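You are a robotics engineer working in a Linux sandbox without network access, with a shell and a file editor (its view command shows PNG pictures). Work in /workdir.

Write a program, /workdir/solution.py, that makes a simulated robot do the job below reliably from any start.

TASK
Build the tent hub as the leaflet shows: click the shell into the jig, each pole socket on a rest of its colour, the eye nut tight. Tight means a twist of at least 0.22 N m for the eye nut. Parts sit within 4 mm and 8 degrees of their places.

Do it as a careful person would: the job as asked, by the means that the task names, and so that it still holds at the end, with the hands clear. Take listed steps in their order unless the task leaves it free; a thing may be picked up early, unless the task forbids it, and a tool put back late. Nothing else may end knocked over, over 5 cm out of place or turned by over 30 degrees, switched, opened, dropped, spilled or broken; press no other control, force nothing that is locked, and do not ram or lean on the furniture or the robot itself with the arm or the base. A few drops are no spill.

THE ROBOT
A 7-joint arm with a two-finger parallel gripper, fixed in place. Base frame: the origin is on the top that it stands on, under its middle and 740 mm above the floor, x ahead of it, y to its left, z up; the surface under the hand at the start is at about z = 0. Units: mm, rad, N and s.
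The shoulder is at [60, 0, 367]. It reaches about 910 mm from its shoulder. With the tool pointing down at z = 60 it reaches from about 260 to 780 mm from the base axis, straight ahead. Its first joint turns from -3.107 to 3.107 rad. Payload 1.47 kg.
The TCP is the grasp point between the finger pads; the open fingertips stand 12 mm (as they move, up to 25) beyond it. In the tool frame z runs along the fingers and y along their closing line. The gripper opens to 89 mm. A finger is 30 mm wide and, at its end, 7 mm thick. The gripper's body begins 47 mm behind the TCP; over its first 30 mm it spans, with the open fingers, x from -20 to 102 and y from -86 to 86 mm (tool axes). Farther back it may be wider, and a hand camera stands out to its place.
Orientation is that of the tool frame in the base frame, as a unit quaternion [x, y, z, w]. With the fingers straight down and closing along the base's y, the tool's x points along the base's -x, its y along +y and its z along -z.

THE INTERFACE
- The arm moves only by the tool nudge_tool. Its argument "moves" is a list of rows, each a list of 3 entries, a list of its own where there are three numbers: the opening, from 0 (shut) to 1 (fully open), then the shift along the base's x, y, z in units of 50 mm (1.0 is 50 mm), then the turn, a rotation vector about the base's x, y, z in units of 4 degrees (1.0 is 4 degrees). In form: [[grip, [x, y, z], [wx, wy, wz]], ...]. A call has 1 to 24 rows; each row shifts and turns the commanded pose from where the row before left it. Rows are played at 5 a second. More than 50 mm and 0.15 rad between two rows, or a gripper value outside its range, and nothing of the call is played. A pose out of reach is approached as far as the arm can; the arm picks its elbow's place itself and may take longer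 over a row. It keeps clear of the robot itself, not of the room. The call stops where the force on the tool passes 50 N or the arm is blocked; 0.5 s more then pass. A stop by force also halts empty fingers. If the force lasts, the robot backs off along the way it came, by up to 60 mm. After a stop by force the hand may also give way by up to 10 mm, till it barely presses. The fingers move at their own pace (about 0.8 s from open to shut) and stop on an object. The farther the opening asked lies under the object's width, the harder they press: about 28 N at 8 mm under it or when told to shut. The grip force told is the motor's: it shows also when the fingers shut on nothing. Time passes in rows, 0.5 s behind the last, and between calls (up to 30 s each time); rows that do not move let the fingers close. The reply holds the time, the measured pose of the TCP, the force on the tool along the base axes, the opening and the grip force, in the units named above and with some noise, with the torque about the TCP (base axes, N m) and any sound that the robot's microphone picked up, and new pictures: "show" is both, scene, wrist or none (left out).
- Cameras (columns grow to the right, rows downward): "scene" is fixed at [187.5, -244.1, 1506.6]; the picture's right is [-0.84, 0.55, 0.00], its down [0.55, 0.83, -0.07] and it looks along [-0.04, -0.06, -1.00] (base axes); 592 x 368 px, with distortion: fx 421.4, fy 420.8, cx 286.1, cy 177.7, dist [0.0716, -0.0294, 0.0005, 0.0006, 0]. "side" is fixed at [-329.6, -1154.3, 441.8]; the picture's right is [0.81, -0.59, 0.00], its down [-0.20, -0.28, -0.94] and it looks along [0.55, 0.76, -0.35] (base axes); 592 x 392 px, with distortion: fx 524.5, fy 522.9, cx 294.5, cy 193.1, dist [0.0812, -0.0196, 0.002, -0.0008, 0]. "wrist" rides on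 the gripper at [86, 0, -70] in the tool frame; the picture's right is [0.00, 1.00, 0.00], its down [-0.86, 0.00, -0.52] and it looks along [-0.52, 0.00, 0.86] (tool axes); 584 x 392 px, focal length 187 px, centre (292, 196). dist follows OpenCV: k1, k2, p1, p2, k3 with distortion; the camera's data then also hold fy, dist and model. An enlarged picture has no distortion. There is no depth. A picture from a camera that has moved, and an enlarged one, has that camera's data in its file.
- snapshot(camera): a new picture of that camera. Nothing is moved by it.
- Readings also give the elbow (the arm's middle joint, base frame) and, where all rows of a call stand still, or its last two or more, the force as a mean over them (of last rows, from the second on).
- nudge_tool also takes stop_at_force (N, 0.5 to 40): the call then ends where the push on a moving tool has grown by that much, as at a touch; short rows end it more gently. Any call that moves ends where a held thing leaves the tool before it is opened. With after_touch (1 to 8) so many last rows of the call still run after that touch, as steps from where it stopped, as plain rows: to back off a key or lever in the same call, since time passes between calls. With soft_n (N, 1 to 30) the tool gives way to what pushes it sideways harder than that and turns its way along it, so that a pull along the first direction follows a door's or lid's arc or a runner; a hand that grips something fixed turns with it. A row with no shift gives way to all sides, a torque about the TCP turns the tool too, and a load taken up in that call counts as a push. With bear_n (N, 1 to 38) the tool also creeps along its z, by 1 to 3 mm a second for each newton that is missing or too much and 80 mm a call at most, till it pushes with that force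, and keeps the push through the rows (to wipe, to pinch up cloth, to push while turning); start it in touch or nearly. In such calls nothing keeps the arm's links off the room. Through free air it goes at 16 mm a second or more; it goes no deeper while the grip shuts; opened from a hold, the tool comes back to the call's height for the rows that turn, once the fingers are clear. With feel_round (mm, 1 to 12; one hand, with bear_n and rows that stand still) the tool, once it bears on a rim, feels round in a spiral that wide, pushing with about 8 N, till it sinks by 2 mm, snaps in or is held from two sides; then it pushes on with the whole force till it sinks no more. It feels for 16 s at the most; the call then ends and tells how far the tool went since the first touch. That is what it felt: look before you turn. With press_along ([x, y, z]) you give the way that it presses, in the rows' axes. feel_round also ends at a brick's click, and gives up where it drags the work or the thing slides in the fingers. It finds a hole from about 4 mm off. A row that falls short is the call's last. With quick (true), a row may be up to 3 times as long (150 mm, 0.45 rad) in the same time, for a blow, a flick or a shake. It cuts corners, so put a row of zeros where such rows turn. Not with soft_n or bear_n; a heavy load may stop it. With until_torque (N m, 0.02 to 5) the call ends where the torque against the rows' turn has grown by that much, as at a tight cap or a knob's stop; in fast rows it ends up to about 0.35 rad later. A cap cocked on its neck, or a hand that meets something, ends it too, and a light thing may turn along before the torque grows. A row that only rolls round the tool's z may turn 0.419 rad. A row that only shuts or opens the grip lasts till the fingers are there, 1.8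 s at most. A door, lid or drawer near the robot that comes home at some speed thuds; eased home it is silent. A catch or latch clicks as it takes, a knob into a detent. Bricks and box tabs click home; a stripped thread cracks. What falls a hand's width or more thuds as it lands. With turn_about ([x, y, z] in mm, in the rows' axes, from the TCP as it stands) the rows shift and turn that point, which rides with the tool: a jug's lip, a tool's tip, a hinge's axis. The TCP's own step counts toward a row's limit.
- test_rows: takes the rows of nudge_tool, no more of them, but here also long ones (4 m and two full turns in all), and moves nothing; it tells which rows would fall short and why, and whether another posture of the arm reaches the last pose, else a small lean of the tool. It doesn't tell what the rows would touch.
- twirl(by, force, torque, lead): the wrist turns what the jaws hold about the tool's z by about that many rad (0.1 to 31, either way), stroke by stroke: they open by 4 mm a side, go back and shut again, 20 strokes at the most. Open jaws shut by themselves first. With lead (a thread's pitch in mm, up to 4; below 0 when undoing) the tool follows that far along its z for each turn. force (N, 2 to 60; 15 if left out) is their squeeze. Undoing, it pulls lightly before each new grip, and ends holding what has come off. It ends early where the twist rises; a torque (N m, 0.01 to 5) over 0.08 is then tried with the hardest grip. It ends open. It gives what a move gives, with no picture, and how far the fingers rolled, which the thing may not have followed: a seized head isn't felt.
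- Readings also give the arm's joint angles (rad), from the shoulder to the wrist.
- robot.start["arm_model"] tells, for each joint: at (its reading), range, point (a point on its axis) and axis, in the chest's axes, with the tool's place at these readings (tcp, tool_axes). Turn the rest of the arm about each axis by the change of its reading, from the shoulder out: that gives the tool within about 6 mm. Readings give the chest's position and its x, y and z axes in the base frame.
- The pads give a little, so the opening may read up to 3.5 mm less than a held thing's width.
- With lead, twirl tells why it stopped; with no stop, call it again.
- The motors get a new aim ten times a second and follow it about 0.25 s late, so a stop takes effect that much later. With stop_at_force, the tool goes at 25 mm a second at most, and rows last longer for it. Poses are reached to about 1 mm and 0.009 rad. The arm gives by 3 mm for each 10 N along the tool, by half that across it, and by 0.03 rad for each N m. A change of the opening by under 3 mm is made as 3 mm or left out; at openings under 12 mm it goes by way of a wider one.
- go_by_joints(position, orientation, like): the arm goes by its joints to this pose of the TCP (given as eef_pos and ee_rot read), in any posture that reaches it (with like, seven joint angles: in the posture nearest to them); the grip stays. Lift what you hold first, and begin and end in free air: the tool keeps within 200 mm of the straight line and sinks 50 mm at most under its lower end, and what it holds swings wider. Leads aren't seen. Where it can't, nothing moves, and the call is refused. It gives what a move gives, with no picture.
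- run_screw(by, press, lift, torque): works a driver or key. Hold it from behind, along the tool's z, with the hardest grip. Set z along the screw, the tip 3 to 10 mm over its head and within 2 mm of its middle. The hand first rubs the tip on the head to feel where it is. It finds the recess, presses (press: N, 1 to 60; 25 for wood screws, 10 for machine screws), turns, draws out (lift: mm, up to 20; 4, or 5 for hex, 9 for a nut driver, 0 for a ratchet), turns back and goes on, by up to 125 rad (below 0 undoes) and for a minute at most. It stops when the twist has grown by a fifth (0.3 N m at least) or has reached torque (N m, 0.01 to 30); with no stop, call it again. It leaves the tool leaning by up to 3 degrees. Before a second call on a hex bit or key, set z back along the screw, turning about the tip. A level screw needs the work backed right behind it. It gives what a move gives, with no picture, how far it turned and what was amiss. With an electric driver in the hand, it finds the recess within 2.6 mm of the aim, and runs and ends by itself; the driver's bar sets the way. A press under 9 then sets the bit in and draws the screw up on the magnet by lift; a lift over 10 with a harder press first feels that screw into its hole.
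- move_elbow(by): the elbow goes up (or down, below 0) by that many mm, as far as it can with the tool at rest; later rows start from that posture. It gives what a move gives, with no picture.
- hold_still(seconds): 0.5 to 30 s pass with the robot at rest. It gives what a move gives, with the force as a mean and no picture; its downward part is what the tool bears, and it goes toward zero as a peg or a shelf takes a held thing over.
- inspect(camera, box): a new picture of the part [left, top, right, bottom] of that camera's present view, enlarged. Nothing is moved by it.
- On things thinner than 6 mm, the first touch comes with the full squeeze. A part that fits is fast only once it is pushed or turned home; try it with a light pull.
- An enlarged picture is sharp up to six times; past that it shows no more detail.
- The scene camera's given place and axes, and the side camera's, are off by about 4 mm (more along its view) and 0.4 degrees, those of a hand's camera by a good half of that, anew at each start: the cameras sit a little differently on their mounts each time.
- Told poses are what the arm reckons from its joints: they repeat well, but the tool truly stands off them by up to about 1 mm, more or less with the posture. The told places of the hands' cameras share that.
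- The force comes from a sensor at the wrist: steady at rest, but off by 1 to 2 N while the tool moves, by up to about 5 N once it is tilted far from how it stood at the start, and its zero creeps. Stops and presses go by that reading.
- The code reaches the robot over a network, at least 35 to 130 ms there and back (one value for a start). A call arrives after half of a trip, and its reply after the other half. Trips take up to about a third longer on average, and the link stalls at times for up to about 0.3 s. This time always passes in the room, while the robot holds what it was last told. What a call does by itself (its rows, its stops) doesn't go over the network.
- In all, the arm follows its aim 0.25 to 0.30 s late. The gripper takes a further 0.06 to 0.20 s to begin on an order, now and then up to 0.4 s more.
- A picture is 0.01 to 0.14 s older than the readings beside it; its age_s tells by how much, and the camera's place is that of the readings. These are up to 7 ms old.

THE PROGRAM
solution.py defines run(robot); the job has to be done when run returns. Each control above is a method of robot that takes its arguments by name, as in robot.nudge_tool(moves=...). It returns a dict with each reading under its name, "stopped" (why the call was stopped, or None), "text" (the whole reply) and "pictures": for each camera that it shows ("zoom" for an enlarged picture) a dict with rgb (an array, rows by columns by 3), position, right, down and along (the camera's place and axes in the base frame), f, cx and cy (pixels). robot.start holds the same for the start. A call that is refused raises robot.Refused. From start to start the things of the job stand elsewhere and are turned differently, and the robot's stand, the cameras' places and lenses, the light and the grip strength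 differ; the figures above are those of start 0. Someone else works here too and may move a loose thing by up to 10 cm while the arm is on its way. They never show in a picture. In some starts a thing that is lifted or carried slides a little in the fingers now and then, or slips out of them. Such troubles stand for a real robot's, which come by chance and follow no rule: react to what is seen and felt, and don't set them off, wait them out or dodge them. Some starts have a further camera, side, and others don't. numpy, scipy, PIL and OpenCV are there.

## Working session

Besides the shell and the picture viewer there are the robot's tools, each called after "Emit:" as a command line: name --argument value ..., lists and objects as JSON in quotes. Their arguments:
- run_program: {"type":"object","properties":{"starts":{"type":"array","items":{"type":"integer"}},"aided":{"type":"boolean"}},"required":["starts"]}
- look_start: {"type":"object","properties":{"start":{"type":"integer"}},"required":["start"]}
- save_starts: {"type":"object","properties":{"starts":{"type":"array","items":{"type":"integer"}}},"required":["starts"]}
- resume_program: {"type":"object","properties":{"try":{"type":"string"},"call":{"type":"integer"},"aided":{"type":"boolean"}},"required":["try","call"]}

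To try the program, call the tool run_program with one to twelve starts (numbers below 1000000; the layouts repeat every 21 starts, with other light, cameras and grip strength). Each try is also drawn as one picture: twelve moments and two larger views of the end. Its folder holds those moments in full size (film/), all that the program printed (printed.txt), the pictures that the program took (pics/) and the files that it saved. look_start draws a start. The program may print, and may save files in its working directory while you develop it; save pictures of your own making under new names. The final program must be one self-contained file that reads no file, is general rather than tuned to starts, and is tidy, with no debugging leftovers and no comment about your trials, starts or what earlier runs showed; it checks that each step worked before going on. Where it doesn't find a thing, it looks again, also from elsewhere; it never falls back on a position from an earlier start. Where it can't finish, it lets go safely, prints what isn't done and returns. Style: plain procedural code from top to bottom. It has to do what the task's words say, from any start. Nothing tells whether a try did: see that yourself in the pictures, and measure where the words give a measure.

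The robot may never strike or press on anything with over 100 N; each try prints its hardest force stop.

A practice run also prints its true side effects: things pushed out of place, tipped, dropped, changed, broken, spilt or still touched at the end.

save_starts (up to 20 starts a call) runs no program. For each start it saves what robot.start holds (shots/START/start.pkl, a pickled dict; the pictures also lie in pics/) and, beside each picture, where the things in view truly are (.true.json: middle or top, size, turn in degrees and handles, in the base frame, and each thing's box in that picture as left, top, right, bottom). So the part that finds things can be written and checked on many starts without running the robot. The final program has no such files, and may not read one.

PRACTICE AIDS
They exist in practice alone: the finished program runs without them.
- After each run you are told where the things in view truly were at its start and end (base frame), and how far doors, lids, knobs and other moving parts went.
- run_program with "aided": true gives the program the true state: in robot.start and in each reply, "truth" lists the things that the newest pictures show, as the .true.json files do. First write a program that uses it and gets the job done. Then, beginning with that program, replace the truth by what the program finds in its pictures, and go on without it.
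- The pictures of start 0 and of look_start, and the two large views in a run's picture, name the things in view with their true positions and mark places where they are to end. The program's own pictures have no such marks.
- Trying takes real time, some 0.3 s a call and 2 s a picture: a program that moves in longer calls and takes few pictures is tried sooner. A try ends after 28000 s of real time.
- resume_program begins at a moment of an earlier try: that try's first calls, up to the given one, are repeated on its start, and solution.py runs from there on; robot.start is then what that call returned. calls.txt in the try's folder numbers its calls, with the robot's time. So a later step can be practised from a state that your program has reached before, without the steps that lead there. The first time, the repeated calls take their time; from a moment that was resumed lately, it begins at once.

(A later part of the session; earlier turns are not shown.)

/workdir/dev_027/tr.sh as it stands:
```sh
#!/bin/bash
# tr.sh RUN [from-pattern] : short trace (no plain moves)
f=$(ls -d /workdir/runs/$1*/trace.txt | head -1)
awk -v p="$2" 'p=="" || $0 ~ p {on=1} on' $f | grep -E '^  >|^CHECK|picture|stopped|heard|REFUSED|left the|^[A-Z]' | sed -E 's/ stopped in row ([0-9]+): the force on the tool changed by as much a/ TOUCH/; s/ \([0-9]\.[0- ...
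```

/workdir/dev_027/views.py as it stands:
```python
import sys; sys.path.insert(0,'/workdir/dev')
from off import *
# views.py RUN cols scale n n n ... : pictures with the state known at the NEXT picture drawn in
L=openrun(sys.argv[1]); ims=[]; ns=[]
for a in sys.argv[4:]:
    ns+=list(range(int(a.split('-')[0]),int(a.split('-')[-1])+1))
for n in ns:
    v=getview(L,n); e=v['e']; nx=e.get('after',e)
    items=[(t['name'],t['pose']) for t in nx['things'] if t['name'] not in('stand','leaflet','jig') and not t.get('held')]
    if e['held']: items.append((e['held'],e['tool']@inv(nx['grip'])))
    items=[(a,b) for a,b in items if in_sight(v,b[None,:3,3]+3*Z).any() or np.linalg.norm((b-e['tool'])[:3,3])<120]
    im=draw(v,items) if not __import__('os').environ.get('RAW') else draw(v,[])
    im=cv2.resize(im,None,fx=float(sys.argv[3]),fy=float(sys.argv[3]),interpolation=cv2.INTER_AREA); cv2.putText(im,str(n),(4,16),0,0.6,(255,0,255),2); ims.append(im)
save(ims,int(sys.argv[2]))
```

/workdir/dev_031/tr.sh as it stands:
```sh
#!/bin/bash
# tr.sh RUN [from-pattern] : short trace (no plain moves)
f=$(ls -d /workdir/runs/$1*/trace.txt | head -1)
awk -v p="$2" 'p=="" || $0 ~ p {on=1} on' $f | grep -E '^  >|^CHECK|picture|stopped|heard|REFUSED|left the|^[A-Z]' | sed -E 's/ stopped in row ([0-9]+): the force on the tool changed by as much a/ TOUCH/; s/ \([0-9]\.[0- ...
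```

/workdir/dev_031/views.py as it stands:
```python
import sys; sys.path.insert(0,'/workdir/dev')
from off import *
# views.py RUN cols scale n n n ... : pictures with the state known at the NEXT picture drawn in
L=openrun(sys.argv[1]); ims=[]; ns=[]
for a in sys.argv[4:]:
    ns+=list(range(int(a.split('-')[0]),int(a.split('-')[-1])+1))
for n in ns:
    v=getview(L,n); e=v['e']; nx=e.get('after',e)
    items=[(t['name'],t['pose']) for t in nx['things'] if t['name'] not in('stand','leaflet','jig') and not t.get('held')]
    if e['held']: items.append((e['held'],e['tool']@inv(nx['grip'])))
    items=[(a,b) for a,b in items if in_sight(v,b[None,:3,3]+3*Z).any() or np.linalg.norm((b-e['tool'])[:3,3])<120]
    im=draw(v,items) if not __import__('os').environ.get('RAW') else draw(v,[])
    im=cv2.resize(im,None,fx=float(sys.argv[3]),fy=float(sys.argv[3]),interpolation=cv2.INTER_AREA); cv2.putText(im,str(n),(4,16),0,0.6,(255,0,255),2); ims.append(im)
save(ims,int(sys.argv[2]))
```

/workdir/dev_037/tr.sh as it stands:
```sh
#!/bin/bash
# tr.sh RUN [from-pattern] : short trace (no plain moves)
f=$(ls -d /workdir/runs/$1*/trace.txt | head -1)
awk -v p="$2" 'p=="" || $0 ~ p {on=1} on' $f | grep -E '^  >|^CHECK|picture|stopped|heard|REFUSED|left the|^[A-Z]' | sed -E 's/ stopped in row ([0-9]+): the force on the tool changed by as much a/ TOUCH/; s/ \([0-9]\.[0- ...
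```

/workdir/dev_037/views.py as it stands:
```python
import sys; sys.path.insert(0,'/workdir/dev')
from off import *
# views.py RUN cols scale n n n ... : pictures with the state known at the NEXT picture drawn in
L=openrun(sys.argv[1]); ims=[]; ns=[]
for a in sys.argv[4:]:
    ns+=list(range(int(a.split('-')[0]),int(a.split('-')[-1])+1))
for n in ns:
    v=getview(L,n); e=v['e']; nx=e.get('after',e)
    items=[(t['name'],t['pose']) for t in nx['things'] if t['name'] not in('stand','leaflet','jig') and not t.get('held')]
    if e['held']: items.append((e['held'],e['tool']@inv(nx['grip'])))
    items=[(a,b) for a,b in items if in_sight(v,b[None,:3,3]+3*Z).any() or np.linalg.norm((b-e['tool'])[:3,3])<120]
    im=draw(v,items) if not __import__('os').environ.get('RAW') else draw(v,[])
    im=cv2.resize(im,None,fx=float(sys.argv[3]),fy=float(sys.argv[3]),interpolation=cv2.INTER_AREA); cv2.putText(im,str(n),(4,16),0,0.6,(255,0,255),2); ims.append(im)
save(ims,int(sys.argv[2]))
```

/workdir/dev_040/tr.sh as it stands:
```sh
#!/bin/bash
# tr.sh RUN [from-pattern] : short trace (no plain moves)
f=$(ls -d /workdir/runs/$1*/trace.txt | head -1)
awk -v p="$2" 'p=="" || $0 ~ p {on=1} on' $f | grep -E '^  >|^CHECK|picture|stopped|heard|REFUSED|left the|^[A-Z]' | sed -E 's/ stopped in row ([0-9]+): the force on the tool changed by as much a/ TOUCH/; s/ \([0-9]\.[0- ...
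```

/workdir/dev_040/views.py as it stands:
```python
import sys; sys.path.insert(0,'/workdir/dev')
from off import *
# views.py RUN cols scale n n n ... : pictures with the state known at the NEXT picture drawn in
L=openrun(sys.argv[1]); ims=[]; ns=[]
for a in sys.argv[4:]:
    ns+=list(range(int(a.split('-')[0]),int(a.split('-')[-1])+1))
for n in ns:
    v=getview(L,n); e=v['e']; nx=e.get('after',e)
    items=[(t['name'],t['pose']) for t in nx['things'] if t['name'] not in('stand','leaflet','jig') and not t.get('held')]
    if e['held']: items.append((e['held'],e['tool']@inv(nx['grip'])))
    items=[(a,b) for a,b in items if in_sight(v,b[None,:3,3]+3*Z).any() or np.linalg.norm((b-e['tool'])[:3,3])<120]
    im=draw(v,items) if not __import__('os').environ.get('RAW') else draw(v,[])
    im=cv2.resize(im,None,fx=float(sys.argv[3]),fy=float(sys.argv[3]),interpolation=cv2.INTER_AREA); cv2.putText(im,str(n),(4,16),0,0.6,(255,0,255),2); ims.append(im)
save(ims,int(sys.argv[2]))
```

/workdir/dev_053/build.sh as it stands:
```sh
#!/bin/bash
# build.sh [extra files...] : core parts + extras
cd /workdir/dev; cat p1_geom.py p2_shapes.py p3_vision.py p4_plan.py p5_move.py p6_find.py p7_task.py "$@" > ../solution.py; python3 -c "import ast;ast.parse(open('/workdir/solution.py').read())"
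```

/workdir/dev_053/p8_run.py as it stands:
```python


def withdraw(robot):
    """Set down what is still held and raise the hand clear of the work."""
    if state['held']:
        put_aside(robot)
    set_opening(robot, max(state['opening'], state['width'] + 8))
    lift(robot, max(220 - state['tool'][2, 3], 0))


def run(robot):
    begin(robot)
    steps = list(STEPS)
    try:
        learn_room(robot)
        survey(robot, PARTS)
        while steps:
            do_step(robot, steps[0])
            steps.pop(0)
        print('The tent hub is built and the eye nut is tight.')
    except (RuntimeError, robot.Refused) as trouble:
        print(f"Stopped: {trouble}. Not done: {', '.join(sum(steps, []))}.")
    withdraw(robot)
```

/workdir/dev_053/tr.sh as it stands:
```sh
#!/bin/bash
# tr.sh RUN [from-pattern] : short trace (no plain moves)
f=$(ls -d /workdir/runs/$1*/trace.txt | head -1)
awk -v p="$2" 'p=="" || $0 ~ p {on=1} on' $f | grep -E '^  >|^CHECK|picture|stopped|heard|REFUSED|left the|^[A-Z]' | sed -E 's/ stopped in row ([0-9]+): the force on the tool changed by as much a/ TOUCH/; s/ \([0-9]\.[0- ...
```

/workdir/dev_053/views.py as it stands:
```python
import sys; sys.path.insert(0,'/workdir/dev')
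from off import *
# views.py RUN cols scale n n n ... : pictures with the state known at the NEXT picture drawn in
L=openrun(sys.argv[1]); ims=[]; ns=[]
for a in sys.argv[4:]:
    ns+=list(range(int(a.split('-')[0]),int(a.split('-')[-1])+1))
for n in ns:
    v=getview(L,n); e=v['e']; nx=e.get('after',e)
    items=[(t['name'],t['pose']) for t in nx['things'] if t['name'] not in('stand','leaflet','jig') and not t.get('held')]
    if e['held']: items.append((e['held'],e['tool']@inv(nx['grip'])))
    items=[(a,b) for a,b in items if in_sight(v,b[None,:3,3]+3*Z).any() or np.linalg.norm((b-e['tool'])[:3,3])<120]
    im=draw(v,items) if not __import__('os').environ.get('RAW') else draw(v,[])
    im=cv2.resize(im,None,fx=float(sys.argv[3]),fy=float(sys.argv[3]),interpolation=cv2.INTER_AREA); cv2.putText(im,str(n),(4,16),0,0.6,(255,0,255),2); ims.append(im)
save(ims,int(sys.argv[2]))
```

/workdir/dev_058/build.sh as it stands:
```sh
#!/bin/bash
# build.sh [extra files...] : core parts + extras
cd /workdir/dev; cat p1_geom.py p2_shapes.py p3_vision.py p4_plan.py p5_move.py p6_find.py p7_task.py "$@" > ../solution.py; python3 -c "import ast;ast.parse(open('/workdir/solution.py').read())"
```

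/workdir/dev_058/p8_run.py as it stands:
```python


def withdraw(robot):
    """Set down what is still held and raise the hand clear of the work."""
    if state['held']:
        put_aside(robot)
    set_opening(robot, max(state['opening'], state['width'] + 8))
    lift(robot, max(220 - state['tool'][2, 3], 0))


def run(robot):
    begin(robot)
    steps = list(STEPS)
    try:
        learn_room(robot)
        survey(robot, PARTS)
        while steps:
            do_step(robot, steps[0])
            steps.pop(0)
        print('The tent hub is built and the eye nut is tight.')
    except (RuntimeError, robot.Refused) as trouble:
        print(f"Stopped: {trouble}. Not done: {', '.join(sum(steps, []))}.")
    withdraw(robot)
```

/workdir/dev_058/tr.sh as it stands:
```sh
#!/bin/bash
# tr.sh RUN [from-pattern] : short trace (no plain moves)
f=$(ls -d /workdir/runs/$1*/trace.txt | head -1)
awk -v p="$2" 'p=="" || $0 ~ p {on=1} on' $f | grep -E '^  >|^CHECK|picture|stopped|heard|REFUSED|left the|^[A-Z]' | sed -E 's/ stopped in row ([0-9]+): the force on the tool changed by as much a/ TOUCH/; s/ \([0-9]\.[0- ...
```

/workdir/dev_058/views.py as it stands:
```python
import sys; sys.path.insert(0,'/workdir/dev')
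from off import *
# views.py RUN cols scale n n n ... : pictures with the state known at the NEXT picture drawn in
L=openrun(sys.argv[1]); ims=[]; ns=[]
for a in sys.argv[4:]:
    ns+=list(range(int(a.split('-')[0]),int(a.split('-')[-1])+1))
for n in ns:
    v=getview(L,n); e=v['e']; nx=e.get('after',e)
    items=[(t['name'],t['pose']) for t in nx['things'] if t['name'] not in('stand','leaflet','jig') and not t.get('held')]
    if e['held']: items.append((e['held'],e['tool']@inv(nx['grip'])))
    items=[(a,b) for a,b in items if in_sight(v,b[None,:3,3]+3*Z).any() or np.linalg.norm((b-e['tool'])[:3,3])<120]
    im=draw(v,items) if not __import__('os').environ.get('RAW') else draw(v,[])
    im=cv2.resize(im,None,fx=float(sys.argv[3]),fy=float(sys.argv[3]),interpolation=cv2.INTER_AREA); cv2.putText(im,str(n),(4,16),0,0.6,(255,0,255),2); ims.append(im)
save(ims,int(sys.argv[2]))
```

```bash
cd /workdir; dev/tr.sh 059_start118 | head -120; grep -n -B3 -A12 "stop_at_force': 8" runs/059_start118/trace.txt | head -10
```

```text
  > plan_pick eye nut stand cost 16.1 [205.6 350.7  36.8] tilt 48.0 yaw -91.0 op 50.8
  > plan_pick eye nut shift cost inf False op None
CHECKPOINT handle eye nut call 318
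  > plan_pick eye nut stand cost 16.1 [205.6 350.7  36.8] tilt 48.0 yaw -91.0 op 50.8
[p0]   > refit eye nut q 0.24 [152.6 353.6  15. ] tilt 76.0 yaw 8.1 moved [-39.3  37.6  -5.4]
  > pick eye nut stand False
[p1] [p2] [p3]   > locate eye nut mark -0.07 [205.2 309.2  19.5] tilt 76.6 yaw 85.1 (25.3s)
[p4] [p5] [p6]   > locate eye nut mark 0.06 [205.5 309.2  19.5] tilt 77.2 yaw 85.4 (12.0s)
  > plan_pick eye nut stand cost 6.4 [212.5 341.4  44.6] tilt 31.0 yaw 95.9 op 14.5
CHECKPOINT handle eye nut call 342
  > plan_pick eye nut stand cost 6.4 [212.5 341.4  44.6] tilt 31.0 yaw 95.9 op 14.5
[p7]   > refit eye nut q 0.40 [205.7 309.1  19.5] tilt 77.2 yaw 85.2 moved [ 0.2 -0.  -0. ]
  > refit socket rest q 0.38 [175.3 293.8  -0. ] tilt 0.0 yaw -4.9 moved [ 3.2 -1.4 -0. ]
  > plan_pick eye nut stand cost 3.2 [213.  342.   45.3] tilt 34.6 yaw 97.0 op 20
  > pick eye nut stand True
354 nudge 2  t663 [212.3 340.7 140.3] F [-0.5, 1.4, 0.0] T 0.07 w 0.0 23.1  stopped in row 2: the held thing left the tool; the commande 
[p8] [p9] [p10]   > locate eye nut mark -0.04 [196.9 357.   17.6] tilt 75.2 yaw 149.4 (28.9s)
[p11] [p12] [p13]   > locate eye nut mark 0.11 [197.6 357.1  15.9] tilt 76.8 yaw 150.0 (17.8s)
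  > plan_pick eye nut stand cost 12.6 [168.8 376.7  34.4] tilt 40.3 yaw 153.4 op 50.8
CHECKPOINT handle eye nut call 373
  > plan_pick eye nut stand cost 12.6 [168.8 376.7  34.4] tilt 40.3 yaw 153.4 op 50.8
[p14]   > refit eye nut q 0.52 [196.  358.1  15.9] tilt 76.8 yaw 149.6 moved [-1.6  1.  -0. ]
  > refit socket rest q 0.41 [176.5 294.   -0. ] tilt 0.1 yaw -5.3 moved [ 1.2  0.2 -0. ]
  > plan_pick eye nut stand cost 11.2 [167.3 377.9  34.4] tilt 40.3 yaw 152.9 op 50.8
379 nudge 10 {'stop_at_force': 4} t752 [167.3 377.2  31.8] F [-0.9, -0.4, 1.8] T 0.05 w 51.2 0.1  stopped in row 10: the force on the tool changed by as much  
  > pick eye nut stand False
  > plan_pick eye nut stand cost 15.2 [167.3 377.9  34.4] tilt 40.3 yaw 152.9 op 50.8
  > plan_pick eye nut shift cost 6.7 [170.2 375.7  30.2] tilt 5.6 yaw -31.7 op 50.8
CHECKPOINT handle eye nut call 383
  > plan_pick eye nut shift cost 6.7 [170.2 375.7  30.2] tilt 5.6 yaw -31.7 op 50.8
[p15]   > refit eye nut q 0.43 [189.1 344.9  16.6] tilt 76.0 yaw 159.4 moved [ -6.8 -13.2   0.7]
  > plan_pick eye nut shift cost inf False op None
  > pick eye nut shift False
  > plan_pick eye nut stand cost inf False op None
  > plan_pick eye nut shift cost inf False op None
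CHECKPOINT handle eye nut call 386
[p16]   > refit eye nut q 0.51 [190.  345.3  16.6] tilt 76.0 yaw 159.2 moved [ 0.9  0.4 -0. ]
  > plan_pick eye nut shift cost inf False op None
  > plan_push eye nut ('[160.2 363.7  33.9] tilt 18.0 yaw 84.7', array([160., 364.,  34.]), array([165., 409.,  34.]))
393 nudge 12 {'stop_at_force': 8} t783 [162.2 386.8  34.7] F [0.3, -0.7, 0.3] T 0.03 w 0.0 21.7  TOUCH 
  > plan_pick eye nut stand cost 13.0 [152.8 379.5  31.8] tilt 60.2 yaw -25.5 op 50.8
CHECKPOINT handle eye nut call 395
  > plan_pick eye nut stand cost 13.0 [152.8 379.5  31.8] tilt 60.2 yaw -25.5 op 50.8
[p17]   > refit eye nut q 0.54 [190.  363.   16.6] tilt 76.0 yaw 157.8 moved [-1.7  1.  -0. ]
  > plan_pick eye nut stand cost 11.2 [151.5 381.5  31.8] tilt 60.2 yaw -26.9 op 50.8
402 nudge 10 {'stop_at_force': 4} t802 [150.9 380.5  27.3] F [-0.9, 0.1, 1.5] T 0.01 w 51.2 0.2  stopped in row 10: the force on the tool changed by as much  
  > pick eye nut stand True
[p18]   > examine_held eye nut True [12.1 -0.1 43.8] change [ 1.  -0.1  1.1] turn [ 0. -0. -0.] q [0.34 0.61 0.58 0.47]
417 nudge 17 {'stop_at_force': 4} t825 [668.7 126.9  39.8] F [0.8, -0.8, -0.4] T 0.05 w 38.7 28.0  stopped in row 17: the force on the tool changed by as much  
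  > set_down left -0.0 part [661.8 148.   -0. ] tilt 0.1 yaw -160.0 target [661.6 148.1   0. ] tilt 0.0 yaw -160.0
  > plan_pick eye nut seat cost 1.5 [661.8 148.   46.1] tilt 0.0 yaw 20.0 op 20
CHECKPOINT handle eye nut call 419
  > plan_pick eye nut seat cost 1.5 [661.8 148.   46.1] tilt 0.0 yaw 20.0 op 20
[p19]   > refit eye nut q 0.44 [661.5 149.   -0. ] tilt 0.0 yaw -160.0 moved [-0.3  1.  -0. ]
  > plan_pick eye nut seat cost 0.0 [661.5 149.   46.1] tilt 0.0 yaw 20.0 op 20
  > pick eye nut seat True
[p20]   > examine_held eye nut True [-0.  -0.1 46.1] change [-0.  -0.1 -0. ] turn [-0. -0.  0.] q [0.47 0.57 0.54 0.55]
434 nudge 24 {'stop_at_force': 4} t854 [449.9 289.8 115.4] F [-0.5, -0.4, 0.0] T 0.02 w 8.0 27.9  stopped in row 14: the force on the tool changed by as much  
  > set_down left 8.1 part [450.3 290.5  69.5] tilt 0.0 yaw -0.2 target [450.6 290.   61.4] tilt 0.0 yaw -0.1
553 nudge 11 {'until_torque': 0.1} t1127 [450.1 289.7 108. ] F [0.2, -0.2, -0.3] T 0.11 w 9.6 4.2  stopped in row 3: the torque grew by the amount asked; the c 
554 nudge 2  t1128 [450.1 289.5 107.7] F [0.4, -0.6, 0.0] T 0.0 w 13.1 0.1  stopped in row 2: the held thing left the tool; the commande 
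  > tighten end [451.  290.   62.7]
CHECKPOINT done call 569
111-  > plan_push eye nut ('[160.2 363.7  33.9] tilt 18.0 yaw 84.7', array([160., 364.,  34.]), array([165., 409.,  34.])) (0.9s)
112-391 go_by   t776 [160.2 362.6  91.7] F [0.2, -0.9, -0.1] T 0.03 w 0.0 21.2 [ 1.34  0.25 -0.03  2.81 -0.   -0.24 -0.16]  
113-392 nudge 20 {'stop_at_force': 4} t780 [159.4 363.5  34.2] F [0.4, -1.0, 0.0] T 0.05 w 0.0 21.7   
114:393 nudge 12 {'stop_at_force': 8} t783 [162.2 386.8  34.7] F [0.3, -0.7, 0.3] T 0.03 w 0.0 21.7  stopped in row 8: the force on the tool changed by as much a 
115-394 nudge 1  t784 [161.5 384.1  36.8] F [0.5, -0.8, -0.3] T 0.03 w 0.0 21.3   
116-395 nudge 5  t785 [161.6 383.9  94.6] F [0.6, -0.6, -0.1] T 0.04 w 0.0 21.5   
117-  > plan_pick eye nut stand cost 13.0 [152.8 379.5  31.8] tilt 60.2 yaw -25.5 op 50.8 (1.0s)
118-CHECKPOINT handle eye nut call 395
119-  > plan_pick eye nut stand cost 13.0 [152.8 379.5  31.8] tilt 60.2 yaw -25.5 op 50.8 (1.0s)
120-396 go_by   t790 [116.7 361.   93.2] F [0.0, -0.5, 0.2] T 0.02 w 0.0 21.2 [ 1.78  0.31 -0.25  2.43 -0.28  0.65  1.14]  
```

```bash
cd /workdir; awk '$1>=345 && $1<=356 || $1>=377 && $1<=405' runs/059_start118/trace.txt | cut -c1-170; RAW=0 python3 dev/views.py 059_start118 3 0.7 13-18
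```

```text
345 picture 7 wrist zoom 2.6
346 nudge 1  t652 [212.5 340.9 103.6] F [-0.4, 0.6, 0.1] T 0.04 w 19.5 0.1   
347 nudge 4 {'stop_at_force': 6} t654 [212.8 340.4  64.9] F [-0.3, 0.8, -0.2] T 0.05 w 19.5 0.1   
348 nudge 1  t655 [212.8 340.5  65.1] F [-0.5, 0.7, -0.1] T 0.06 w 19.5 0.0   
349 nudge 1  t656 [212.6 342.   65.3] F [-0.4, 0.9, -0.1] T 0.05 w 19.5 0.0   
350 nudge 1  t656 [212.7 341.9  65.3] F [-0.2, 0.7, 0.0] T 0.04 w 19.5 0.0   
351 nudge 9 {'stop_at_force': 4} t659 [212.4 341.6  45.2] F [-0.4, 0.9, -0.4] T 0.06 w 19.5 0.0   
352 nudge 1  t660 [212.8 343.6  47.1] F [-0.2, 2.5, 5.4] T 0.04 w 8.0 28.7   mean force: [-0.43, 2.21, 3.9]
353 nudge 4  t661 [212.3 341.1  79.7] F [-0.5, 0.8, -1.1] T 0.05 w 8.0 28.0   
354 nudge 2  t663 [212.3 340.7 140.3] F [-0.5, 1.4, 0.0] T 0.07 w 0.0 23.1  stopped in row 2: the held thing left the tool; the commande 
355 nudge 1  t664 [212.3 340.7 140.2] F [-0.5, 1.3, 0.0] T 0.08 w 0.0 22.8   mean force: [-0.44, 1.07, -0.15]
356 go_by   t667 [206.4 332.5 219.5] F [0.3, -0.2, -0.2] T 0.0 w 0.0 22.5 [ 1.1  -0.19  0.06  2.58  0.01  0.75 -1.75]  
377 nudge 1  t747 [166.9 377.1  92.4] F [-0.6, 0.2, 0.5] T 0.01 w 50.9 0.0   
378 nudge 4 {'stop_at_force': 6} t749 [166.9 377.   53.7] F [-0.6, 0.0, 0.7] T 0.04 w 50.9 0.1   
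379 nudge 10 {'stop_at_force': 4} t752 [167.3 377.2  31.8] F [-0.9, -0.4, 1.8] T 0.05 w 51.2 0.1  stopped in row 10: the force on the tool changed by as much  
380 nudge 1  t753 [167.3 377.2  33.3] F [-0.8, 0.1, 0.7] T 0.04 w 50.9 0.0   
381 nudge 1  t754 [167.3 378.4  34.3] F [-0.3, 1.6, 4.4] T 0.1 w 11.5 28.3   mean force: [-0.69, 0.92, 3.65]
382 nudge 1  t756 [167.2 378.2  34.5] F [-0.5, -0.2, 0.4] T 0.04 w 50.4 0.1   mean force: [-0.45, 0.46, 1.43]
383 nudge 2  t757 [166.7 376.1  90.7] F [-0.3, -0.4, 0.3] T 0.04 w 50.4 0.0   
384 go_by   t763 [169.9 375.1  88.5] F [0.4, -0.5, -0.2] T -0.01 w 50.4 0.1 [1.24 0.31 0.03 2.45 0.04 0.47 1.8 ]  
385 nudge 1  t764 [169.8 375.   88.3] F [0.3, -0.4, -0.2] T 0.0 w 50.4 0.0   mean force: [0.22, -0.42, -0.2]
386 picture 15 wrist zoom 2.7
387 go_by   t768 [163.5 353.4 149.9] F [0.2, -0.6, -0.4] T 0.01 w 50.4 0.1 [ 1.19  0.02  0.1   2.62 -0.01  0.51  0.  ]  
388 nudge 1  t770 [163.5 353.4 149.9] F [0.3, -0.4, -0.2] T 0.0 w 88.3 0.0   mean force: [0.28, -0.54, -0.1]
389 picture 16 wrist zoom 3.9
390 nudge 1  t772 [163.5 353.4 149.8] F [0.4, -0.5, -0.1] T 0.01 w 0.0 21.3   mean force: [0.27, -0.49, -0.1]
391 go_by   t776 [160.2 362.6  91.7] F [0.2, -0.9, -0.1] T 0.03 w 0.0 21.2 [ 1.34  0.25 -0.03  2.81 -0.   -0.24 -0.16]  
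392 nudge 20 {'stop_at_force': 4} t780 [159.4 363.5  34.2] F [0.4, -1.0, 0.0] T 0.05 w 0.0 21.7   
393 nudge 12 {'stop_at_force': 8} t783 [162.2 386.8  34.7] F [0.3, -0.7, 0.3] T 0.03 w 0.0 21.7  stopped in row 8: the force on the tool changed by as much a 
394 nudge 1  t784 [161.5 384.1  36.8] F [0.5, -0.8, -0.3] T 0.03 w 0.0 21.3   
395 nudge 5  t785 [161.6 383.9  94.6] F [0.6, -0.6, -0.1] T 0.04 w 0.0 21.5   
396 go_by   t790 [116.7 361.   93.2] F [0.0, -0.5, 0.2] T 0.02 w 0.0 21.2 [ 1.78  0.31 -0.25  2.43 -0.28  0.65  1.14]  
397 go_by   t793 [152.  379.3  89.4] F [-0.8, 0.1, 0.5] T 0.02 w 0.0 21.0 [ 2.18  0.77 -0.45  2.05 -0.54  1.15  2.49]  
398 nudge 1  t794 [152.4 379.2  89.4] F [-1.0, 0.0, 0.7] T 0.05 w 51.2 0.1   mean force: [-0.98, 0.22, 0.58]
399 picture 17 wrist zoom 2.8
400 nudge 1  t796 [150.9 380.6  89.1] F [-1.0, 0.5, 0.6] T 0.0 w 51.2 0.1   
401 nudge 4 {'stop_at_force': 6} t799 [151.  380.6  51. ] F [-0.8, 0.0, 0.6] T 0.04 w 51.2 0.0   
402 nudge 10 {'stop_at_force': 4} t802 [150.9 380.5  27.3] F [-0.9, 0.1, 1.5] T 0.01 w 51.2 0.2  stopped in row 10: the force on the tool changed by as much  
403 nudge 1  t802 [151.  380.6  28. ] F [-0.9, 0.3, 0.5] T 0.02 w 51.2 0.2   
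404 nudge 1  t804 [151.  380.5  28. ] F [-1.2, 0.2, 0.7] T 0.02 w 38.7 28.3   mean force: [-0.97, 0.14, 0.81]
405 nudge 4  t805 [150.8 380.1  62.9] F [-0.9, 0.2, -0.2] T 0.02 w 38.7 27.5   
```

View /workdir/pics/a.png

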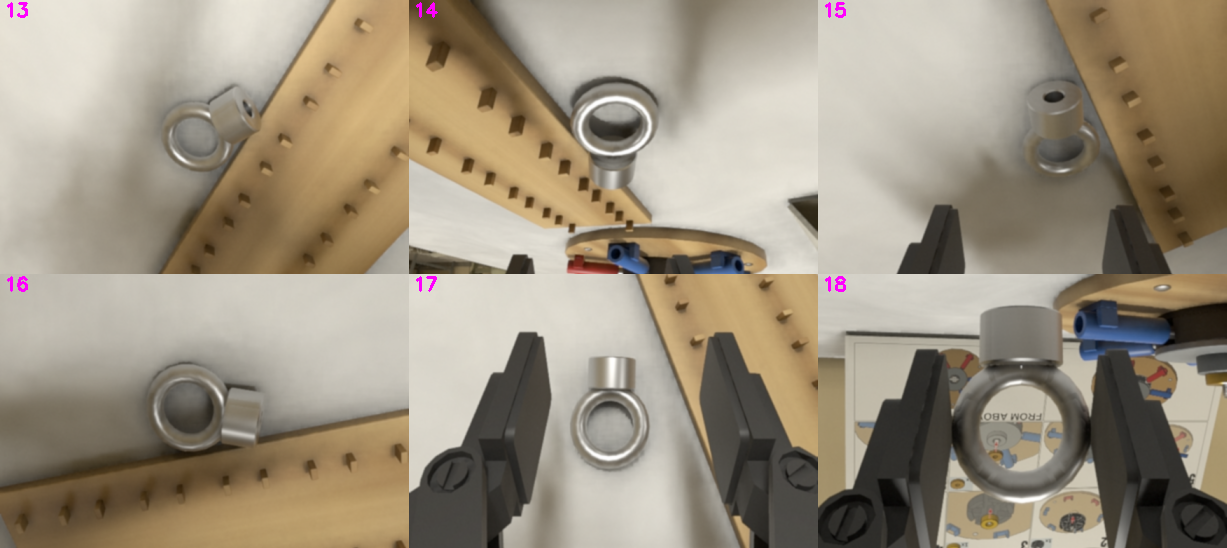

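```bash
cd /workdir/dev; ./build.sh p8_run.py hooks.py
```

```text
(no output)
```

Emit:
run_program --starts '[8,77,120,121,122,123,124,125,126,127,128,129]'

```text
start 8: the program ran to its end; ended at 859 s after 454 calls; force stops 0; side effects: none; picture: runs/060_start8/film.png
truly, at the start (base frame, mm): buffer ring middle [688.0, -466.0, 9.0], turned -32.0 degrees; blue pole socket middle [418.0, 137.0, 9.0], turned -90.0 degrees; blue pole socket middle [346.0, -169.0, 9.0], turned 160.0 degrees; blue pole socket middle [301.0, 96.0, 17.0], turned 45.0 degrees; blue pole socket middle [525.0, 71.0, 9.0], turned -22.0 degrees; red pole socket middle [273.0, 125.0, 17.0], turned 45.0 degrees; red pole socket middle [360.0, 236.0, 9.0], turned -3.0 degrees; hub cover middle [849.0, -247.0, 9.0], turned -80.0 degrees; thick washer middle [453.0, -424.0, 4.0], turned 56.0 degrees; hub shell middle [691.0, -197.0, 33.0], turned 58.0 degrees; eye nut middle [668.0, -338.0, 9.0], turned -116.0 degrees; socket rest middle [318.0, 85.0, 9.0], turned -45.0 degrees; leaflet middle [706.0, 121.0, 133.0], turned -40.0 degrees
truly, at the end (base frame, mm): buffer ring middle [523.0, -113.0, 26.0], turned 0.0 degrees; blue pole socket middle [541.0, -47.0, 26.0], turned 75.0 degrees; blue pole socket middle [475.0, -65.0, 26.0], turned 135.0 degrees; blue pole socket middle [590.0, -95.0, 26.0], turned 15.0 degrees; blue pole socket middle [572.0, -162.0, 26.0], turned -45.0 degrees; red pole socket middle [457.0, -131.0, 26.0], turned -165.0 degrees; red pole socket middle [505.0, -181.0, 26.0], turned -105.0 degrees; hub cover middle [524.0, -113.0, 45.0], turned -80.0 degrees; thick washer middle [523.0, -114.0, 58.0], turned 86.0 degrees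; hub shell middle [523.0, -113.0, 38.0], turned 75.0 degrees; eye nut middle [523.0, -113.0, 88.0], turned 119.0 degrees; leaflet middle [706.0, 121.0, 133.0], turned -40.0 degrees; socket rest middle [318.0, 85.0, 9.0], turned -45.0 degrees
The tent hub is built and the eye nut is tight.

start 77: the program ran to its end; ended at 1006 s after 542 calls; force stops 0; side effects: none; picture: runs/060_start77/film.png
truly, at the start (base frame, mm): buffer ring middle [724.0, -282.0, 9.0], turned -167.0 degrees; blue pole socket middle [103.0, 261.0, 13.0], turned -56.0 degrees; blue pole socket middle [367.0, 130.0, 9.0], turned 60.0 degrees; blue pole socket middle [325.0, 231.0, 9.0], turned 106.0 degrees; blue pole socket middle [289.0, 357.0, 9.0], turned 118.0 degrees; red pole socket middle [246.0, -51.0, 9.0], turned 55.0 degrees; red pole socket middle [213.0, 72.0, 17.0], turned 40.0 degrees; hub cover middle [565.0, -374.0, 9.0], turned -142.0 degrees; thick washer middle [630.0, -234.0, 4.0], turned -97.0 degrees; hub shell middle [366.0, -267.0, 33.0], turned -106.0 degrees; eye nut middle [853.0, -186.0, 9.0], turned -155.0 degrees; leaflet middle [681.0, 60.0, 133.0], turned -38.0 degrees; socket rest middle [178.0, 121.0, 9.0], turned -50.0 degrees
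truly, at the end (base frame, mm): buffer ring middle [452.0, -43.0, 26.0], turned -152.0 degrees; blue pole socket middle [403.0, 8.0, 26.0], turned 134.0 degrees; blue pole socket middle [501.0, -90.0, 26.0], turned -45.0 degrees; blue pole socket middle [519.0, -24.0, 26.0], turned 15.0 degrees; blue pole socket middle [471.0, 25.0, 26.0], turned 75.0 degrees; red pole socket middle [386.0, -59.0, 26.0], turned -165.0 degrees; red pole socket middle [435.0, -108.0, 26.0], turned -105.0 degrees; hub cover middle [453.0, -42.0, 45.0], turned -113.0 degrees; thick washer middle [453.0, -42.0, 58.0], turned -82.0 degrees; hub shell middle [453.0, -42.0, 38.0], turned -45.0 degrees; eye nut middle [453.0, -42.0, 88.0], turned 119.0 degrees; leaflet middle [681.0, 60.0, 133.0], turned -38.0 degrees; socket rest middle [178.0, 121.0, 9.0], turned -50.0 degrees
The tent hub is built and the eye nut is tight.

start 120: the program ran to its end; ended at 880 s after 465 calls; force stops 0; side effects: none; picture: runs/060_start120/film.png
truly, at the start (base frame, mm): buffer ring middle [465.0, -538.0, 9.0], turned 19.0 degrees; blue pole socket middle [440.0, -47.0, 9.0], turned 59.0 degrees; blue pole socket middle [385.0, -143.0, 9.0], turned -25.0 degrees; blue pole socket middle [467.0, 93.0, 9.0], turned 102.0 degrees; blue pole socket middle [252.0, 25.0, 17.0], turned 26.0 degrees; red pole socket middle [422.0, 233.0, 9.0], turned 12.0 degrees; red pole socket middle [81.0, -222.0, 9.0], turned -78.0 degrees; hub cover middle [99.0, -630.0, 9.0], turned -147.0 degrees; thick washer middle [396.0, -499.0, 4.0], turned 134.0 degrees; hub shell middle [393.0, -405.0, 33.0], turned -94.0 degrees; eye nut middle [413.0, -702.0, 9.0], turned -103.0 degrees
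truly, at the end (base frame, mm): buffer ring middle [290.0, -250.0, 26.0], turned 5.0 degrees; blue pole socket middle [349.0, -284.0, 26.0], turned -30.0 degrees; blue pole socket middle [290.0, -181.0, 26.0], turned 90.0 degrees; blue pole socket middle [349.0, -216.0, 26.0], turned 30.0 degrees; blue pole socket middle [291.0, -319.0, 26.0], turned -90.0 degrees; red pole socket middle [230.0, -285.0, 26.0], turned -150.0 degrees; red pole socket middle [230.0, -216.0, 26.0], turned 150.0 degrees; hub cover middle [290.0, -250.0, 45.0], turned -102.0 degrees; thick washer middle [289.0, -250.0, 58.0], turned 135.0 degrees; hub shell middle [290.0, -250.0, 38.0], turned -90.0 degrees; eye nut middle [290.0, -250.0, 88.0], turned 73.0 degrees; leaflet middle [609.0, -177.0, 133.0], turned -91.0 degrees; socket rest middle [247.0, 45.0, 9.0], turned -64.0 degrees
The tent hub is built and the eye nut is tight.

start 121: the program ran to its end; ended at 917 s after 497 calls; force stops 0; side effects: none; picture: runs/060_start121/film.png
truly, at the start (base frame, mm): buffer ring middle [626.0, -297.0, 9.0], turned -95.0 degrees; blue pole socket middle [261.0, -71.0, 9.0], turned 115.0 degrees; blue pole socket middle [386.0, 11.0, 17.0], turned 45.0 degrees; blue pole socket middle [482.0, 90.0, 9.0], turned -117.0 degrees; blue pole socket middle [330.0, 68.0, 17.0], turned 45.0 degrees; red pole socket middle [336.0, -226.0, 9.0], turned -107.0 degrees; red pole socket middle [409.0, 170.0, 9.0], turned -126.0 degrees; hub cover middle [798.0, -217.0, 9.0], turned 37.0 degrees; thick washer middle [754.0, -413.0, 4.0], turned 44.0 degrees; hub shell middle [433.0, -321.0, 33.0], turned -69.0 degrees; eye nut middle [657.0, -367.0, 9.0], turned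 146.0 degrees; leaflet middle [710.0, 123.0, 133.0], turned -50.0 degrees; socket rest middle [318.0, 85.0, 9.0], turned -45.0 degrees
truly, at the end (base frame, mm): buffer ring middle [523.0, -113.0, 26.0], turned -87.0 degrees; blue pole socket middle [573.0, -162.0, 26.0], turned -45.0 degrees; blue pole socket middle [590.0, -95.0, 26.0], turned 15.0 degrees; blue pole socket middle [475.0, -64.0, 26.0], turned 135.0 degrees; blue pole socket middle [541.0, -47.0, 26.0], turned 75.0 degrees; red pole socket middle [506.0, -179.0, 26.0], turned -105.0 degrees; red pole socket middle [457.0, -131.0, 26.0], turned -165.0 degrees; hub cover middle [524.0, -113.0, 45.0], turned 33.0 degrees; thick washer middle [524.0, -113.0, 58.0], turned 57.0 degrees; hub shell middle [523.0, -113.0, 38.0], turned -45.0 degrees; eye nut middle [523.0, -113.0, 88.0], turned 118.0 degrees; leaflet middle [710.0, 123.0, 133.0], turned -50.0 degrees; socket rest middle [318.0, 85.0, 9.0], turned -45.0 degrees
The tent hub is built and the eye nut is tight.

start 122: the program ran to its end; ended at 846 s after 449 calls; force stops 0; side effects: none; picture: runs/060_start122/film.png
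truly, at the start (base frame, mm): buffer ring middle [773.0, -347.0, 9.0], turned -124.0 degrees; blue pole socket middle [185.0, 254.0, 9.0], turned 75.0 degrees; blue pole socket middle [380.0, 17.0, 17.0], turned 64.0 degrees; blue pole socket middle [482.0, 95.0, 9.0], turned 10.0 degrees; blue pole socket middle [379.0, -89.0, 9.0], turned 59.0 degrees; red pole socket middle [236.0, 87.0, 17.0], turned 64.0 degrees; red pole socket middle [303.0, 17.0, 17.0], turned -89.0 degrees; hub cover middle [824.0, -237.0, 9.0], turned 19.0 degrees; thick washer middle [389.0, -333.0, 4.0], turned 31.0 degrees; hub shell middle [678.0, -284.0, 33.0], turned 46.0 degrees; eye nut middle [387.0, -234.0, 9.0], turned 153.0 degrees; socket rest middle [292.0, 64.0, 9.0], turned -26.0 degrees
truly, at the end (base frame, mm): buffer ring middle [523.0, -113.0, 26.0], turned -109.0 degrees; blue pole socket middle [590.0, -95.0, 26.0], turned 15.0 degrees; blue pole socket middle [541.0, -46.0, 26.0], turned 75.0 degrees; blue pole socket middle [573.0, -162.0, 26.0], turned -45.0 degrees; blue pole socket middle [475.0, -64.0, 26.0], turned 135.0 degrees; red pole socket middle [457.0, -132.0, 26.0], turned -165.0 degrees; red pole socket middle [506.0, -180.0, 26.0], turned -105.0 degrees; hub cover middle [524.0, -113.0, 45.0], turned 18.0 degrees; thick washer middle [524.0, -113.0, 58.0], turned 60.0 degrees; hub shell middle [523.0, -113.0, 38.0], turned 75.0 degrees; eye nut middle [523.0, -113.0, 88.0], turned 118.0 degrees; leaflet middle [705.0, 124.0, 133.0], turned -43.0 degrees; socket rest middle [292.0, 64.0, 9.0], turned -26.0 degrees
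The tent hub is built and the eye nut is tight.

start 123: the program ran to its end; ended at 834 s after 451 calls; force stops 0; side effects: none; picture: runs/060_start123/film.png
truly, at the start (base frame, mm): buffer ring middle [381.0, 453.0, 9.0], turned -174.0 degrees; blue pole socket middle [167.0, 244.0, 9.0], turned -74.0 degrees; blue pole socket middle [207.0, 56.0, 9.0], turned -25.0 degrees; blue pole socket middle [160.0, 402.0, 9.0], turned -127.0 degrees; blue pole socket middle [41.0, 427.0, 9.0], turned 143.0 degrees; red pole socket middle [-46.0, 278.0, 17.0], turned 88.0 degrees; red pole socket middle [74.0, 275.0, 17.0], turned 88.0 degrees; hub cover middle [716.0, 363.0, 9.0], turned 84.0 degrees; thick washer middle [553.0, 245.0, 4.0], turned -54.0 degrees; hub shell middle [518.0, 402.0, 33.0], turned -130.0 degrees; eye nut middle [680.0, 221.0, 9.0], turned -83.0 degrees
truly, at the end (base frame, mm): buffer ring middle [300.0, 290.0, 26.0], turned 172.0 degrees; blue pole socket middle [371.0, 290.0, 26.0], turned 0.0 degrees; blue pole socket middle [334.0, 350.0, 26.0], turned 60.0 degrees; blue pole socket middle [231.0, 291.0, 26.0], turned 180.0 degrees; blue pole socket middle [267.0, 348.0, 26.0], turned 120.0 degrees; red pole socket middle [335.0, 231.0, 26.0], turned -60.0 degrees; red pole socket middle [267.0, 231.0, 26.0], turned -120.0 degrees; hub cover middle [300.0, 290.0, 45.0], turned 100.0 degrees; thick washer middle [300.0, 290.0, 58.0], turned -24.0 degrees; hub shell middle [300.0, 290.0, 38.0], turned -120.0 degrees; eye nut middle [300.0, 290.0, 88.0], turned -1.0 degrees; leaflet middle [289.0, 595.0, 133.0], turned 1.0 degrees; socket rest middle [14.0, 281.0, 9.0], turned -2.0 degrees
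The tent hub is built and the eye nut is tight.

start 124: the program ran to its end; ended at 801 s after 450 calls; force stops 0; side effects: none; picture: runs/060_start124/film.png
truly, at the start (base frame, mm): buffer ring middle [279.0, -208.0, 9.0], turned -148.0 degrees; blue pole socket middle [181.0, -7.0, 9.0], turned 132.0 degrees; blue pole socket middle [373.0, 137.0, 9.0], turned -37.0 degrees; blue pole socket middle [302.0, 318.0, 9.0], turned -3.0 degrees; blue pole socket middle [261.0, 235.0, 9.0], turned 114.0 degrees; red pole socket middle [186.0, -71.0, 9.0], turned -80.0 degrees; red pole socket middle [524.0, 20.0, 9.0], turned 100.0 degrees; hub cover middle [632.0, -341.0, 9.0], turned 179.0 degrees; thick washer middle [369.0, -253.0, 4.0], turned -2.0 degrees; hub shell middle [525.0, -197.0, 33.0], turned 105.0 degrees; eye nut middle [384.0, -351.0, 9.0], turned -9.0 degrees; leaflet middle [636.0, 124.0, 133.0], turned -46.0 degrees; socket rest middle [177.0, 156.0, 9.0], turned -45.0 degrees
truly, at the end (base frame, mm): buffer ring middle [382.0, -42.0, 26.0], turned -102.0 degrees; blue pole socket middle [332.0, 6.0, 26.0], turned 135.0 degrees; blue pole socket middle [449.0, -24.0, 26.0], turned 15.0 degrees; blue pole socket middle [431.0, -91.0, 26.0], turned -45.0 degrees; blue pole socket middle [400.0, 24.0, 26.0], turned 75.0 degrees; red pole socket middle [315.0, -60.0, 26.0], turned -165.0 degrees; red pole socket middle [364.0, -109.0, 26.0], turned -105.0 degrees; hub cover middle [382.0, -42.0, 45.0], turned -166.0 degrees; thick washer middle [382.0, -42.0, 58.0], turned 27.0 degrees; hub shell middle [382.0, -42.0, 38.0], turned 135.0 degrees; eye nut middle [382.0, -42.0, 88.0], turned 119.0 degrees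; leaflet middle [636.0, 124.0, 133.0], turned -46.0 degrees; socket rest middle [177.0, 156.0, 9.0], turned -45.0 degrees
The tent hub is built and the eye nut is tight.

start 125: the program ran to its end; ended at 782 s after 428 calls; force stops 0; side effects: none; picture: runs/060_start125/film.png
truly, at the start (base frame, mm): buffer ring middle [561.0, 79.0, 9.0], turned -100.0 degrees; blue pole socket middle [100.0, 381.0, 9.0], turned -155.0 degrees; blue pole socket middle [238.0, 415.0, 9.0], turned -21.0 degrees; blue pole socket middle [399.0, 111.0, 9.0], turned -27.0 degrees; blue pole socket middle [155.0, 245.0, 17.0], turned 88.0 degrees; red pole socket middle [75.0, 249.0, 17.0], turned 88.0 degrees; red pole socket middle [250.0, 252.0, 17.0], turned 159.0 degrees; hub cover middle [784.0, 366.0, 9.0], turned -68.0 degrees; thick washer middle [510.0, 450.0, 4.0], turned -68.0 degrees; hub shell middle [630.0, 302.0, 33.0], turned 16.0 degrees; eye nut middle [692.0, 76.0, 9.0], turned -76.0 degrees
truly, at the end (base frame, mm): buffer ring middle [450.0, 290.0, 26.0], turned -85.0 degrees; blue pole socket middle [382.0, 290.0, 26.0], turned -180.0 degrees; blue pole socket middle [519.0, 290.0, 26.0], turned 0.0 degrees; blue pole socket middle [485.0, 349.0, 26.0], turned 60.0 degrees; blue pole socket middle [416.0, 349.0, 26.0], turned 120.0 degrees; red pole socket middle [485.0, 231.0, 26.0], turned -60.0 degrees; red pole socket middle [415.0, 230.0, 26.0], turned -120.0 degrees; hub cover middle [450.0, 290.0, 45.0], turned -56.0 degrees; thick washer middle [451.0, 290.0, 58.0], turned -68.0 degrees; hub shell middle [450.0, 290.0, 38.0], turned 0.0 degrees; eye nut middle [450.0, 290.0, 88.0], turned 164.0 degrees;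 leaflet middle [538.0, 604.0, 133.0], turned -3.0 degrees; socket rest middle [135.0, 250.0, 9.0], turned -2.0 degrees
The tent hub is built and the eye nut is tight.

start 126: the program ran to its end; ended at 789 s after 435 calls; force stops 0; side effects: none; picture: runs/060_start126/film.png
truly, at the start (base frame, mm): buffer ring middle [105.0, -546.0, 9.0], turned 166.0 degrees; blue pole socket middle [350.0, -100.0, 9.0], turned -135.0 degrees; blue pole socket middle [231.0, -165.0, 17.0], turned 0.0 degrees; blue pole socket middle [386.0, 33.0, 9.0], turned -139.0 degrees; blue pole socket middle [259.0, 32.0, 17.0], turned 87.0 degrees; red pole socket middle [28.0, -227.0, 9.0], turned -94.0 degrees; red pole socket middle [221.0, -213.0, 9.0], turned -176.0 degrees; hub cover middle [-9.0, -582.0, 9.0], turned 92.0 degrees; thick washer middle [221.0, -549.0, 4.0], turned 94.0 degrees; hub shell middle [342.0, -694.0, 33.0], turned 28.0 degrees; eye nut middle [375.0, -520.0, 9.0], turned 168.0 degrees; leaflet middle [522.0, -396.0, 133.0], turned -90.0 degrees; socket rest middle [235.0, -65.0, 9.0], turned -90.0 degrees
truly, at the end (base frame, mm): buffer ring middle [240.0, -350.0, 26.0], turned 167.0 degrees; blue pole socket middle [300.0, -315.0, 26.0], turned 30.0 degrees; blue pole socket middle [241.0, -419.0, 26.0], turned -90.0 degrees; blue pole socket middle [240.0, -281.0, 26.0], turned 90.0 degrees; blue pole socket middle [299.0, -383.0, 26.0], turned -30.0 degrees; red pole socket middle [181.0, -385.0, 26.0], turned -150.0 degrees; red pole socket middle [180.0, -317.0, 26.0], turned 150.0 degrees; hub cover middle [240.0, -351.0, 45.0], turned 121.0 degrees; thick washer middle [239.0, -350.0, 58.0], turned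 110.0 degrees; hub shell middle [240.0, -350.0, 38.0], turned 30.0 degrees; eye nut middle [240.0, -350.0, 88.0], turned -121.0 degrees; leaflet middle [522.0, -396.0, 133.0], turned -90.0 degrees; socket rest middle [235.0, -65.0, 9.0], turned -90.0 degrees
The tent hub is built and the eye nut is tight.

start 127: the program ran to its end; ended at 871 s after 450 calls; force stops 0; side effects: none; picture: runs/060_start127/film.png
truly, at the start (base frame, mm): buffer ring middle [621.0, -496.0, 9.0], turned -28.0 degrees; blue pole socket middle [130.0, 288.0, 9.0], turned 5.0 degrees; blue pole socket middle [316.0, -130.0, 9.0], turned 90.0 degrees; blue pole socket middle [288.0, 155.0, 17.0], turned -135.0 degrees; blue pole socket middle [267.0, -65.0, 9.0], turned 170.0 degrees; red pole socket middle [238.0, 160.0, 17.0], turned 45.0 degrees; red pole socket middle [468.0, 85.0, 9.0], turned 23.0 degrees; hub cover middle [697.0, -178.0, 9.0], turned -77.0 degrees; thick washer middle [836.0, -228.0, 4.0], turned -169.0 degrees; hub shell middle [376.0, -263.0, 33.0], turned -16.0 degrees; eye nut middle [673.0, -342.0, 9.0], turned -102.0 degrees; leaflet middle [699.0, 105.0, 133.0], turned -44.0 degrees; socket rest middle [283.0, 120.0, 9.0], turned -45.0 degrees
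truly, at the end (base frame, mm): buffer ring middle [488.0, -78.0, 26.0], turned -6.0 degrees; blue pole socket middle [537.0, -126.0, 26.0], turned -45.0 degrees; blue pole socket middle [440.0, -29.0, 26.0], turned 135.0 degrees; blue pole socket middle [556.0, -60.0, 26.0], turned 15.0 degrees; blue pole socket middle [507.0, -10.0, 26.0], turned 75.0 degrees; red pole socket middle [423.0, -95.0, 26.0], turned -165.0 degrees; red pole socket middle [471.0, -144.0, 26.0], turned -105.0 degrees; hub cover middle [489.0, -78.0, 45.0], turned -77.0 degrees; thick washer middle [488.0, -78.0, 58.0], turned 176.0 degrees; hub shell middle [488.0, -78.0, 38.0], turned 15.0 degrees; eye nut middle [488.0, -78.0, 88.0], turned 120.0 degrees; leaflet middle [699.0, 105.0, 133.0], turned -44.0 degrees; socket rest middle [283.0, 120.0, 9.0], turned -45.0 degrees
The tent hub is built and the eye nut is tight.

start 128: the program ran to its end; ended at 752 s after 416 calls; force stops 0; side effects: none; picture: runs/060_start128/film.png
truly, at the start (base frame, mm): buffer ring middle [603.0, -438.0, 9.0], turned 49.0 degrees; blue pole socket middle [302.0, 289.0, 9.0], turned -5.0 degrees; blue pole socket middle [410.0, 120.0, 9.0], turned -23.0 degrees; blue pole socket middle [198.0, -21.0, 9.0], turned -20.0 degrees; blue pole socket middle [363.0, 212.0, 9.0], turned -109.0 degrees; red pole socket middle [294.0, -196.0, 9.0], turned -57.0 degrees; red pole socket middle [64.0, 253.0, 9.0], turned -108.0 degrees; hub cover middle [798.0, -301.0, 9.0], turned 48.0 degrees; thick washer middle [449.0, -253.0, 4.0], turned -180.0 degrees; hub shell middle [638.0, -182.0, 33.0], turned -37.0 degrees; eye nut middle [544.0, -310.0, 9.0], turned -150.0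 degrees; leaflet middle [680.0, 135.0, 133.0], turned -53.0 degrees; socket rest middle [247.0, 156.0, 9.0], turned -45.0 degrees
truly, at the end (base frame, mm): buffer ring middle [452.0, -42.0, 26.0], turned 79.0 degrees; blue pole socket middle [501.0, -91.0, 26.0], turned -45.0 degrees; blue pole socket middle [519.0, -25.0, 26.0], turned 15.0 degrees; blue pole socket middle [471.0, 24.0, 26.0], turned 75.0 degrees; blue pole socket middle [404.0, 6.0, 26.0], turned 135.0 degrees; red pole socket middle [435.0, -109.0, 26.0], turned -105.0 degrees; red pole socket middle [386.0, -61.0, 26.0], turned -165.0 degrees; hub cover middle [452.0, -43.0, 45.0], turned 58.0 degrees; thick washer middle [453.0, -43.0, 58.0], turned -151.0 degrees; hub shell middle [453.0, -42.0, 38.0], turned -45.0 degrees; eye nut middle [453.0, -42.0, 88.0], turned -63.0 degrees; leaflet middle [680.0, 135.0, 133.0], turned -53.0 degrees; socket rest middle [247.0, 156.0, 9.0], turned -45.0 degrees
The tent hub is built and the eye nut is tight.

start 129: the program ran to its end; ended at 818 s after 424 calls; force stops 0; side effects: none; picture: runs/060_start129/film.png
truly, at the start (base frame, mm): buffer ring middle [685.0, -381.0, 9.0], turned -70.0 degrees; blue pole socket middle [74.0, 308.0, 9.0], turned -132.0 degrees; blue pole socket middle [248.0, 159.0, 17.0], turned -35.0 degrees; blue pole socket middle [276.0, 274.0, 9.0], turned 149.0 degrees; blue pole socket middle [412.0, 200.0, 9.0], turned -98.0 degrees; red pole socket middle [385.0, 341.0, 9.0], turned -112.0 degrees; red pole socket middle [242.0, -132.0, 9.0], turned 97.0 degrees; hub cover middle [739.0, -268.0, 9.0], turned 34.0 degrees; thick washer middle [489.0, -279.0, 4.0], turned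 26.0 degrees; hub shell middle [558.0, -148.0, 33.0], turned 108.0 degrees; eye nut middle [344.0, -224.0, 9.0], turned 154.0 degrees
truly, at the end (base frame, mm): buffer ring middle [417.0, -7.0, 26.0], turned -42.0 degrees; blue pole socket middle [467.0, -57.0, 26.0], turned -45.0 degrees; blue pole socket middle [484.0, 11.0, 26.0], turned 15.0 degrees; blue pole socket middle [436.0, 60.0, 26.0], turned 75.0 degrees; blue pole socket middle [368.0, 42.0, 26.0], turned 135.0 degrees; red pole socket middle [351.0, -25.0, 26.0], turned -165.0 degrees; red pole socket middle [399.0, -74.0, 26.0], turned -105.0 degrees; hub cover middle [417.0, -7.0, 45.0], turned 49.0 degrees; thick washer middle [418.0, -7.0, 58.0], turned 56.0 degrees; hub shell middle [417.0, -7.0, 38.0], turned 135.0 degrees; eye nut middle [417.0, -7.0, 88.0], turned -46.0 degrees; leaflet middle [656.0, 199.0, 133.0], turned -49.0 degrees; socket rest middle [212.0, 191.0, 9.0], turned -45.0 degrees
The tent hub is built and the eye nut is tight.
```

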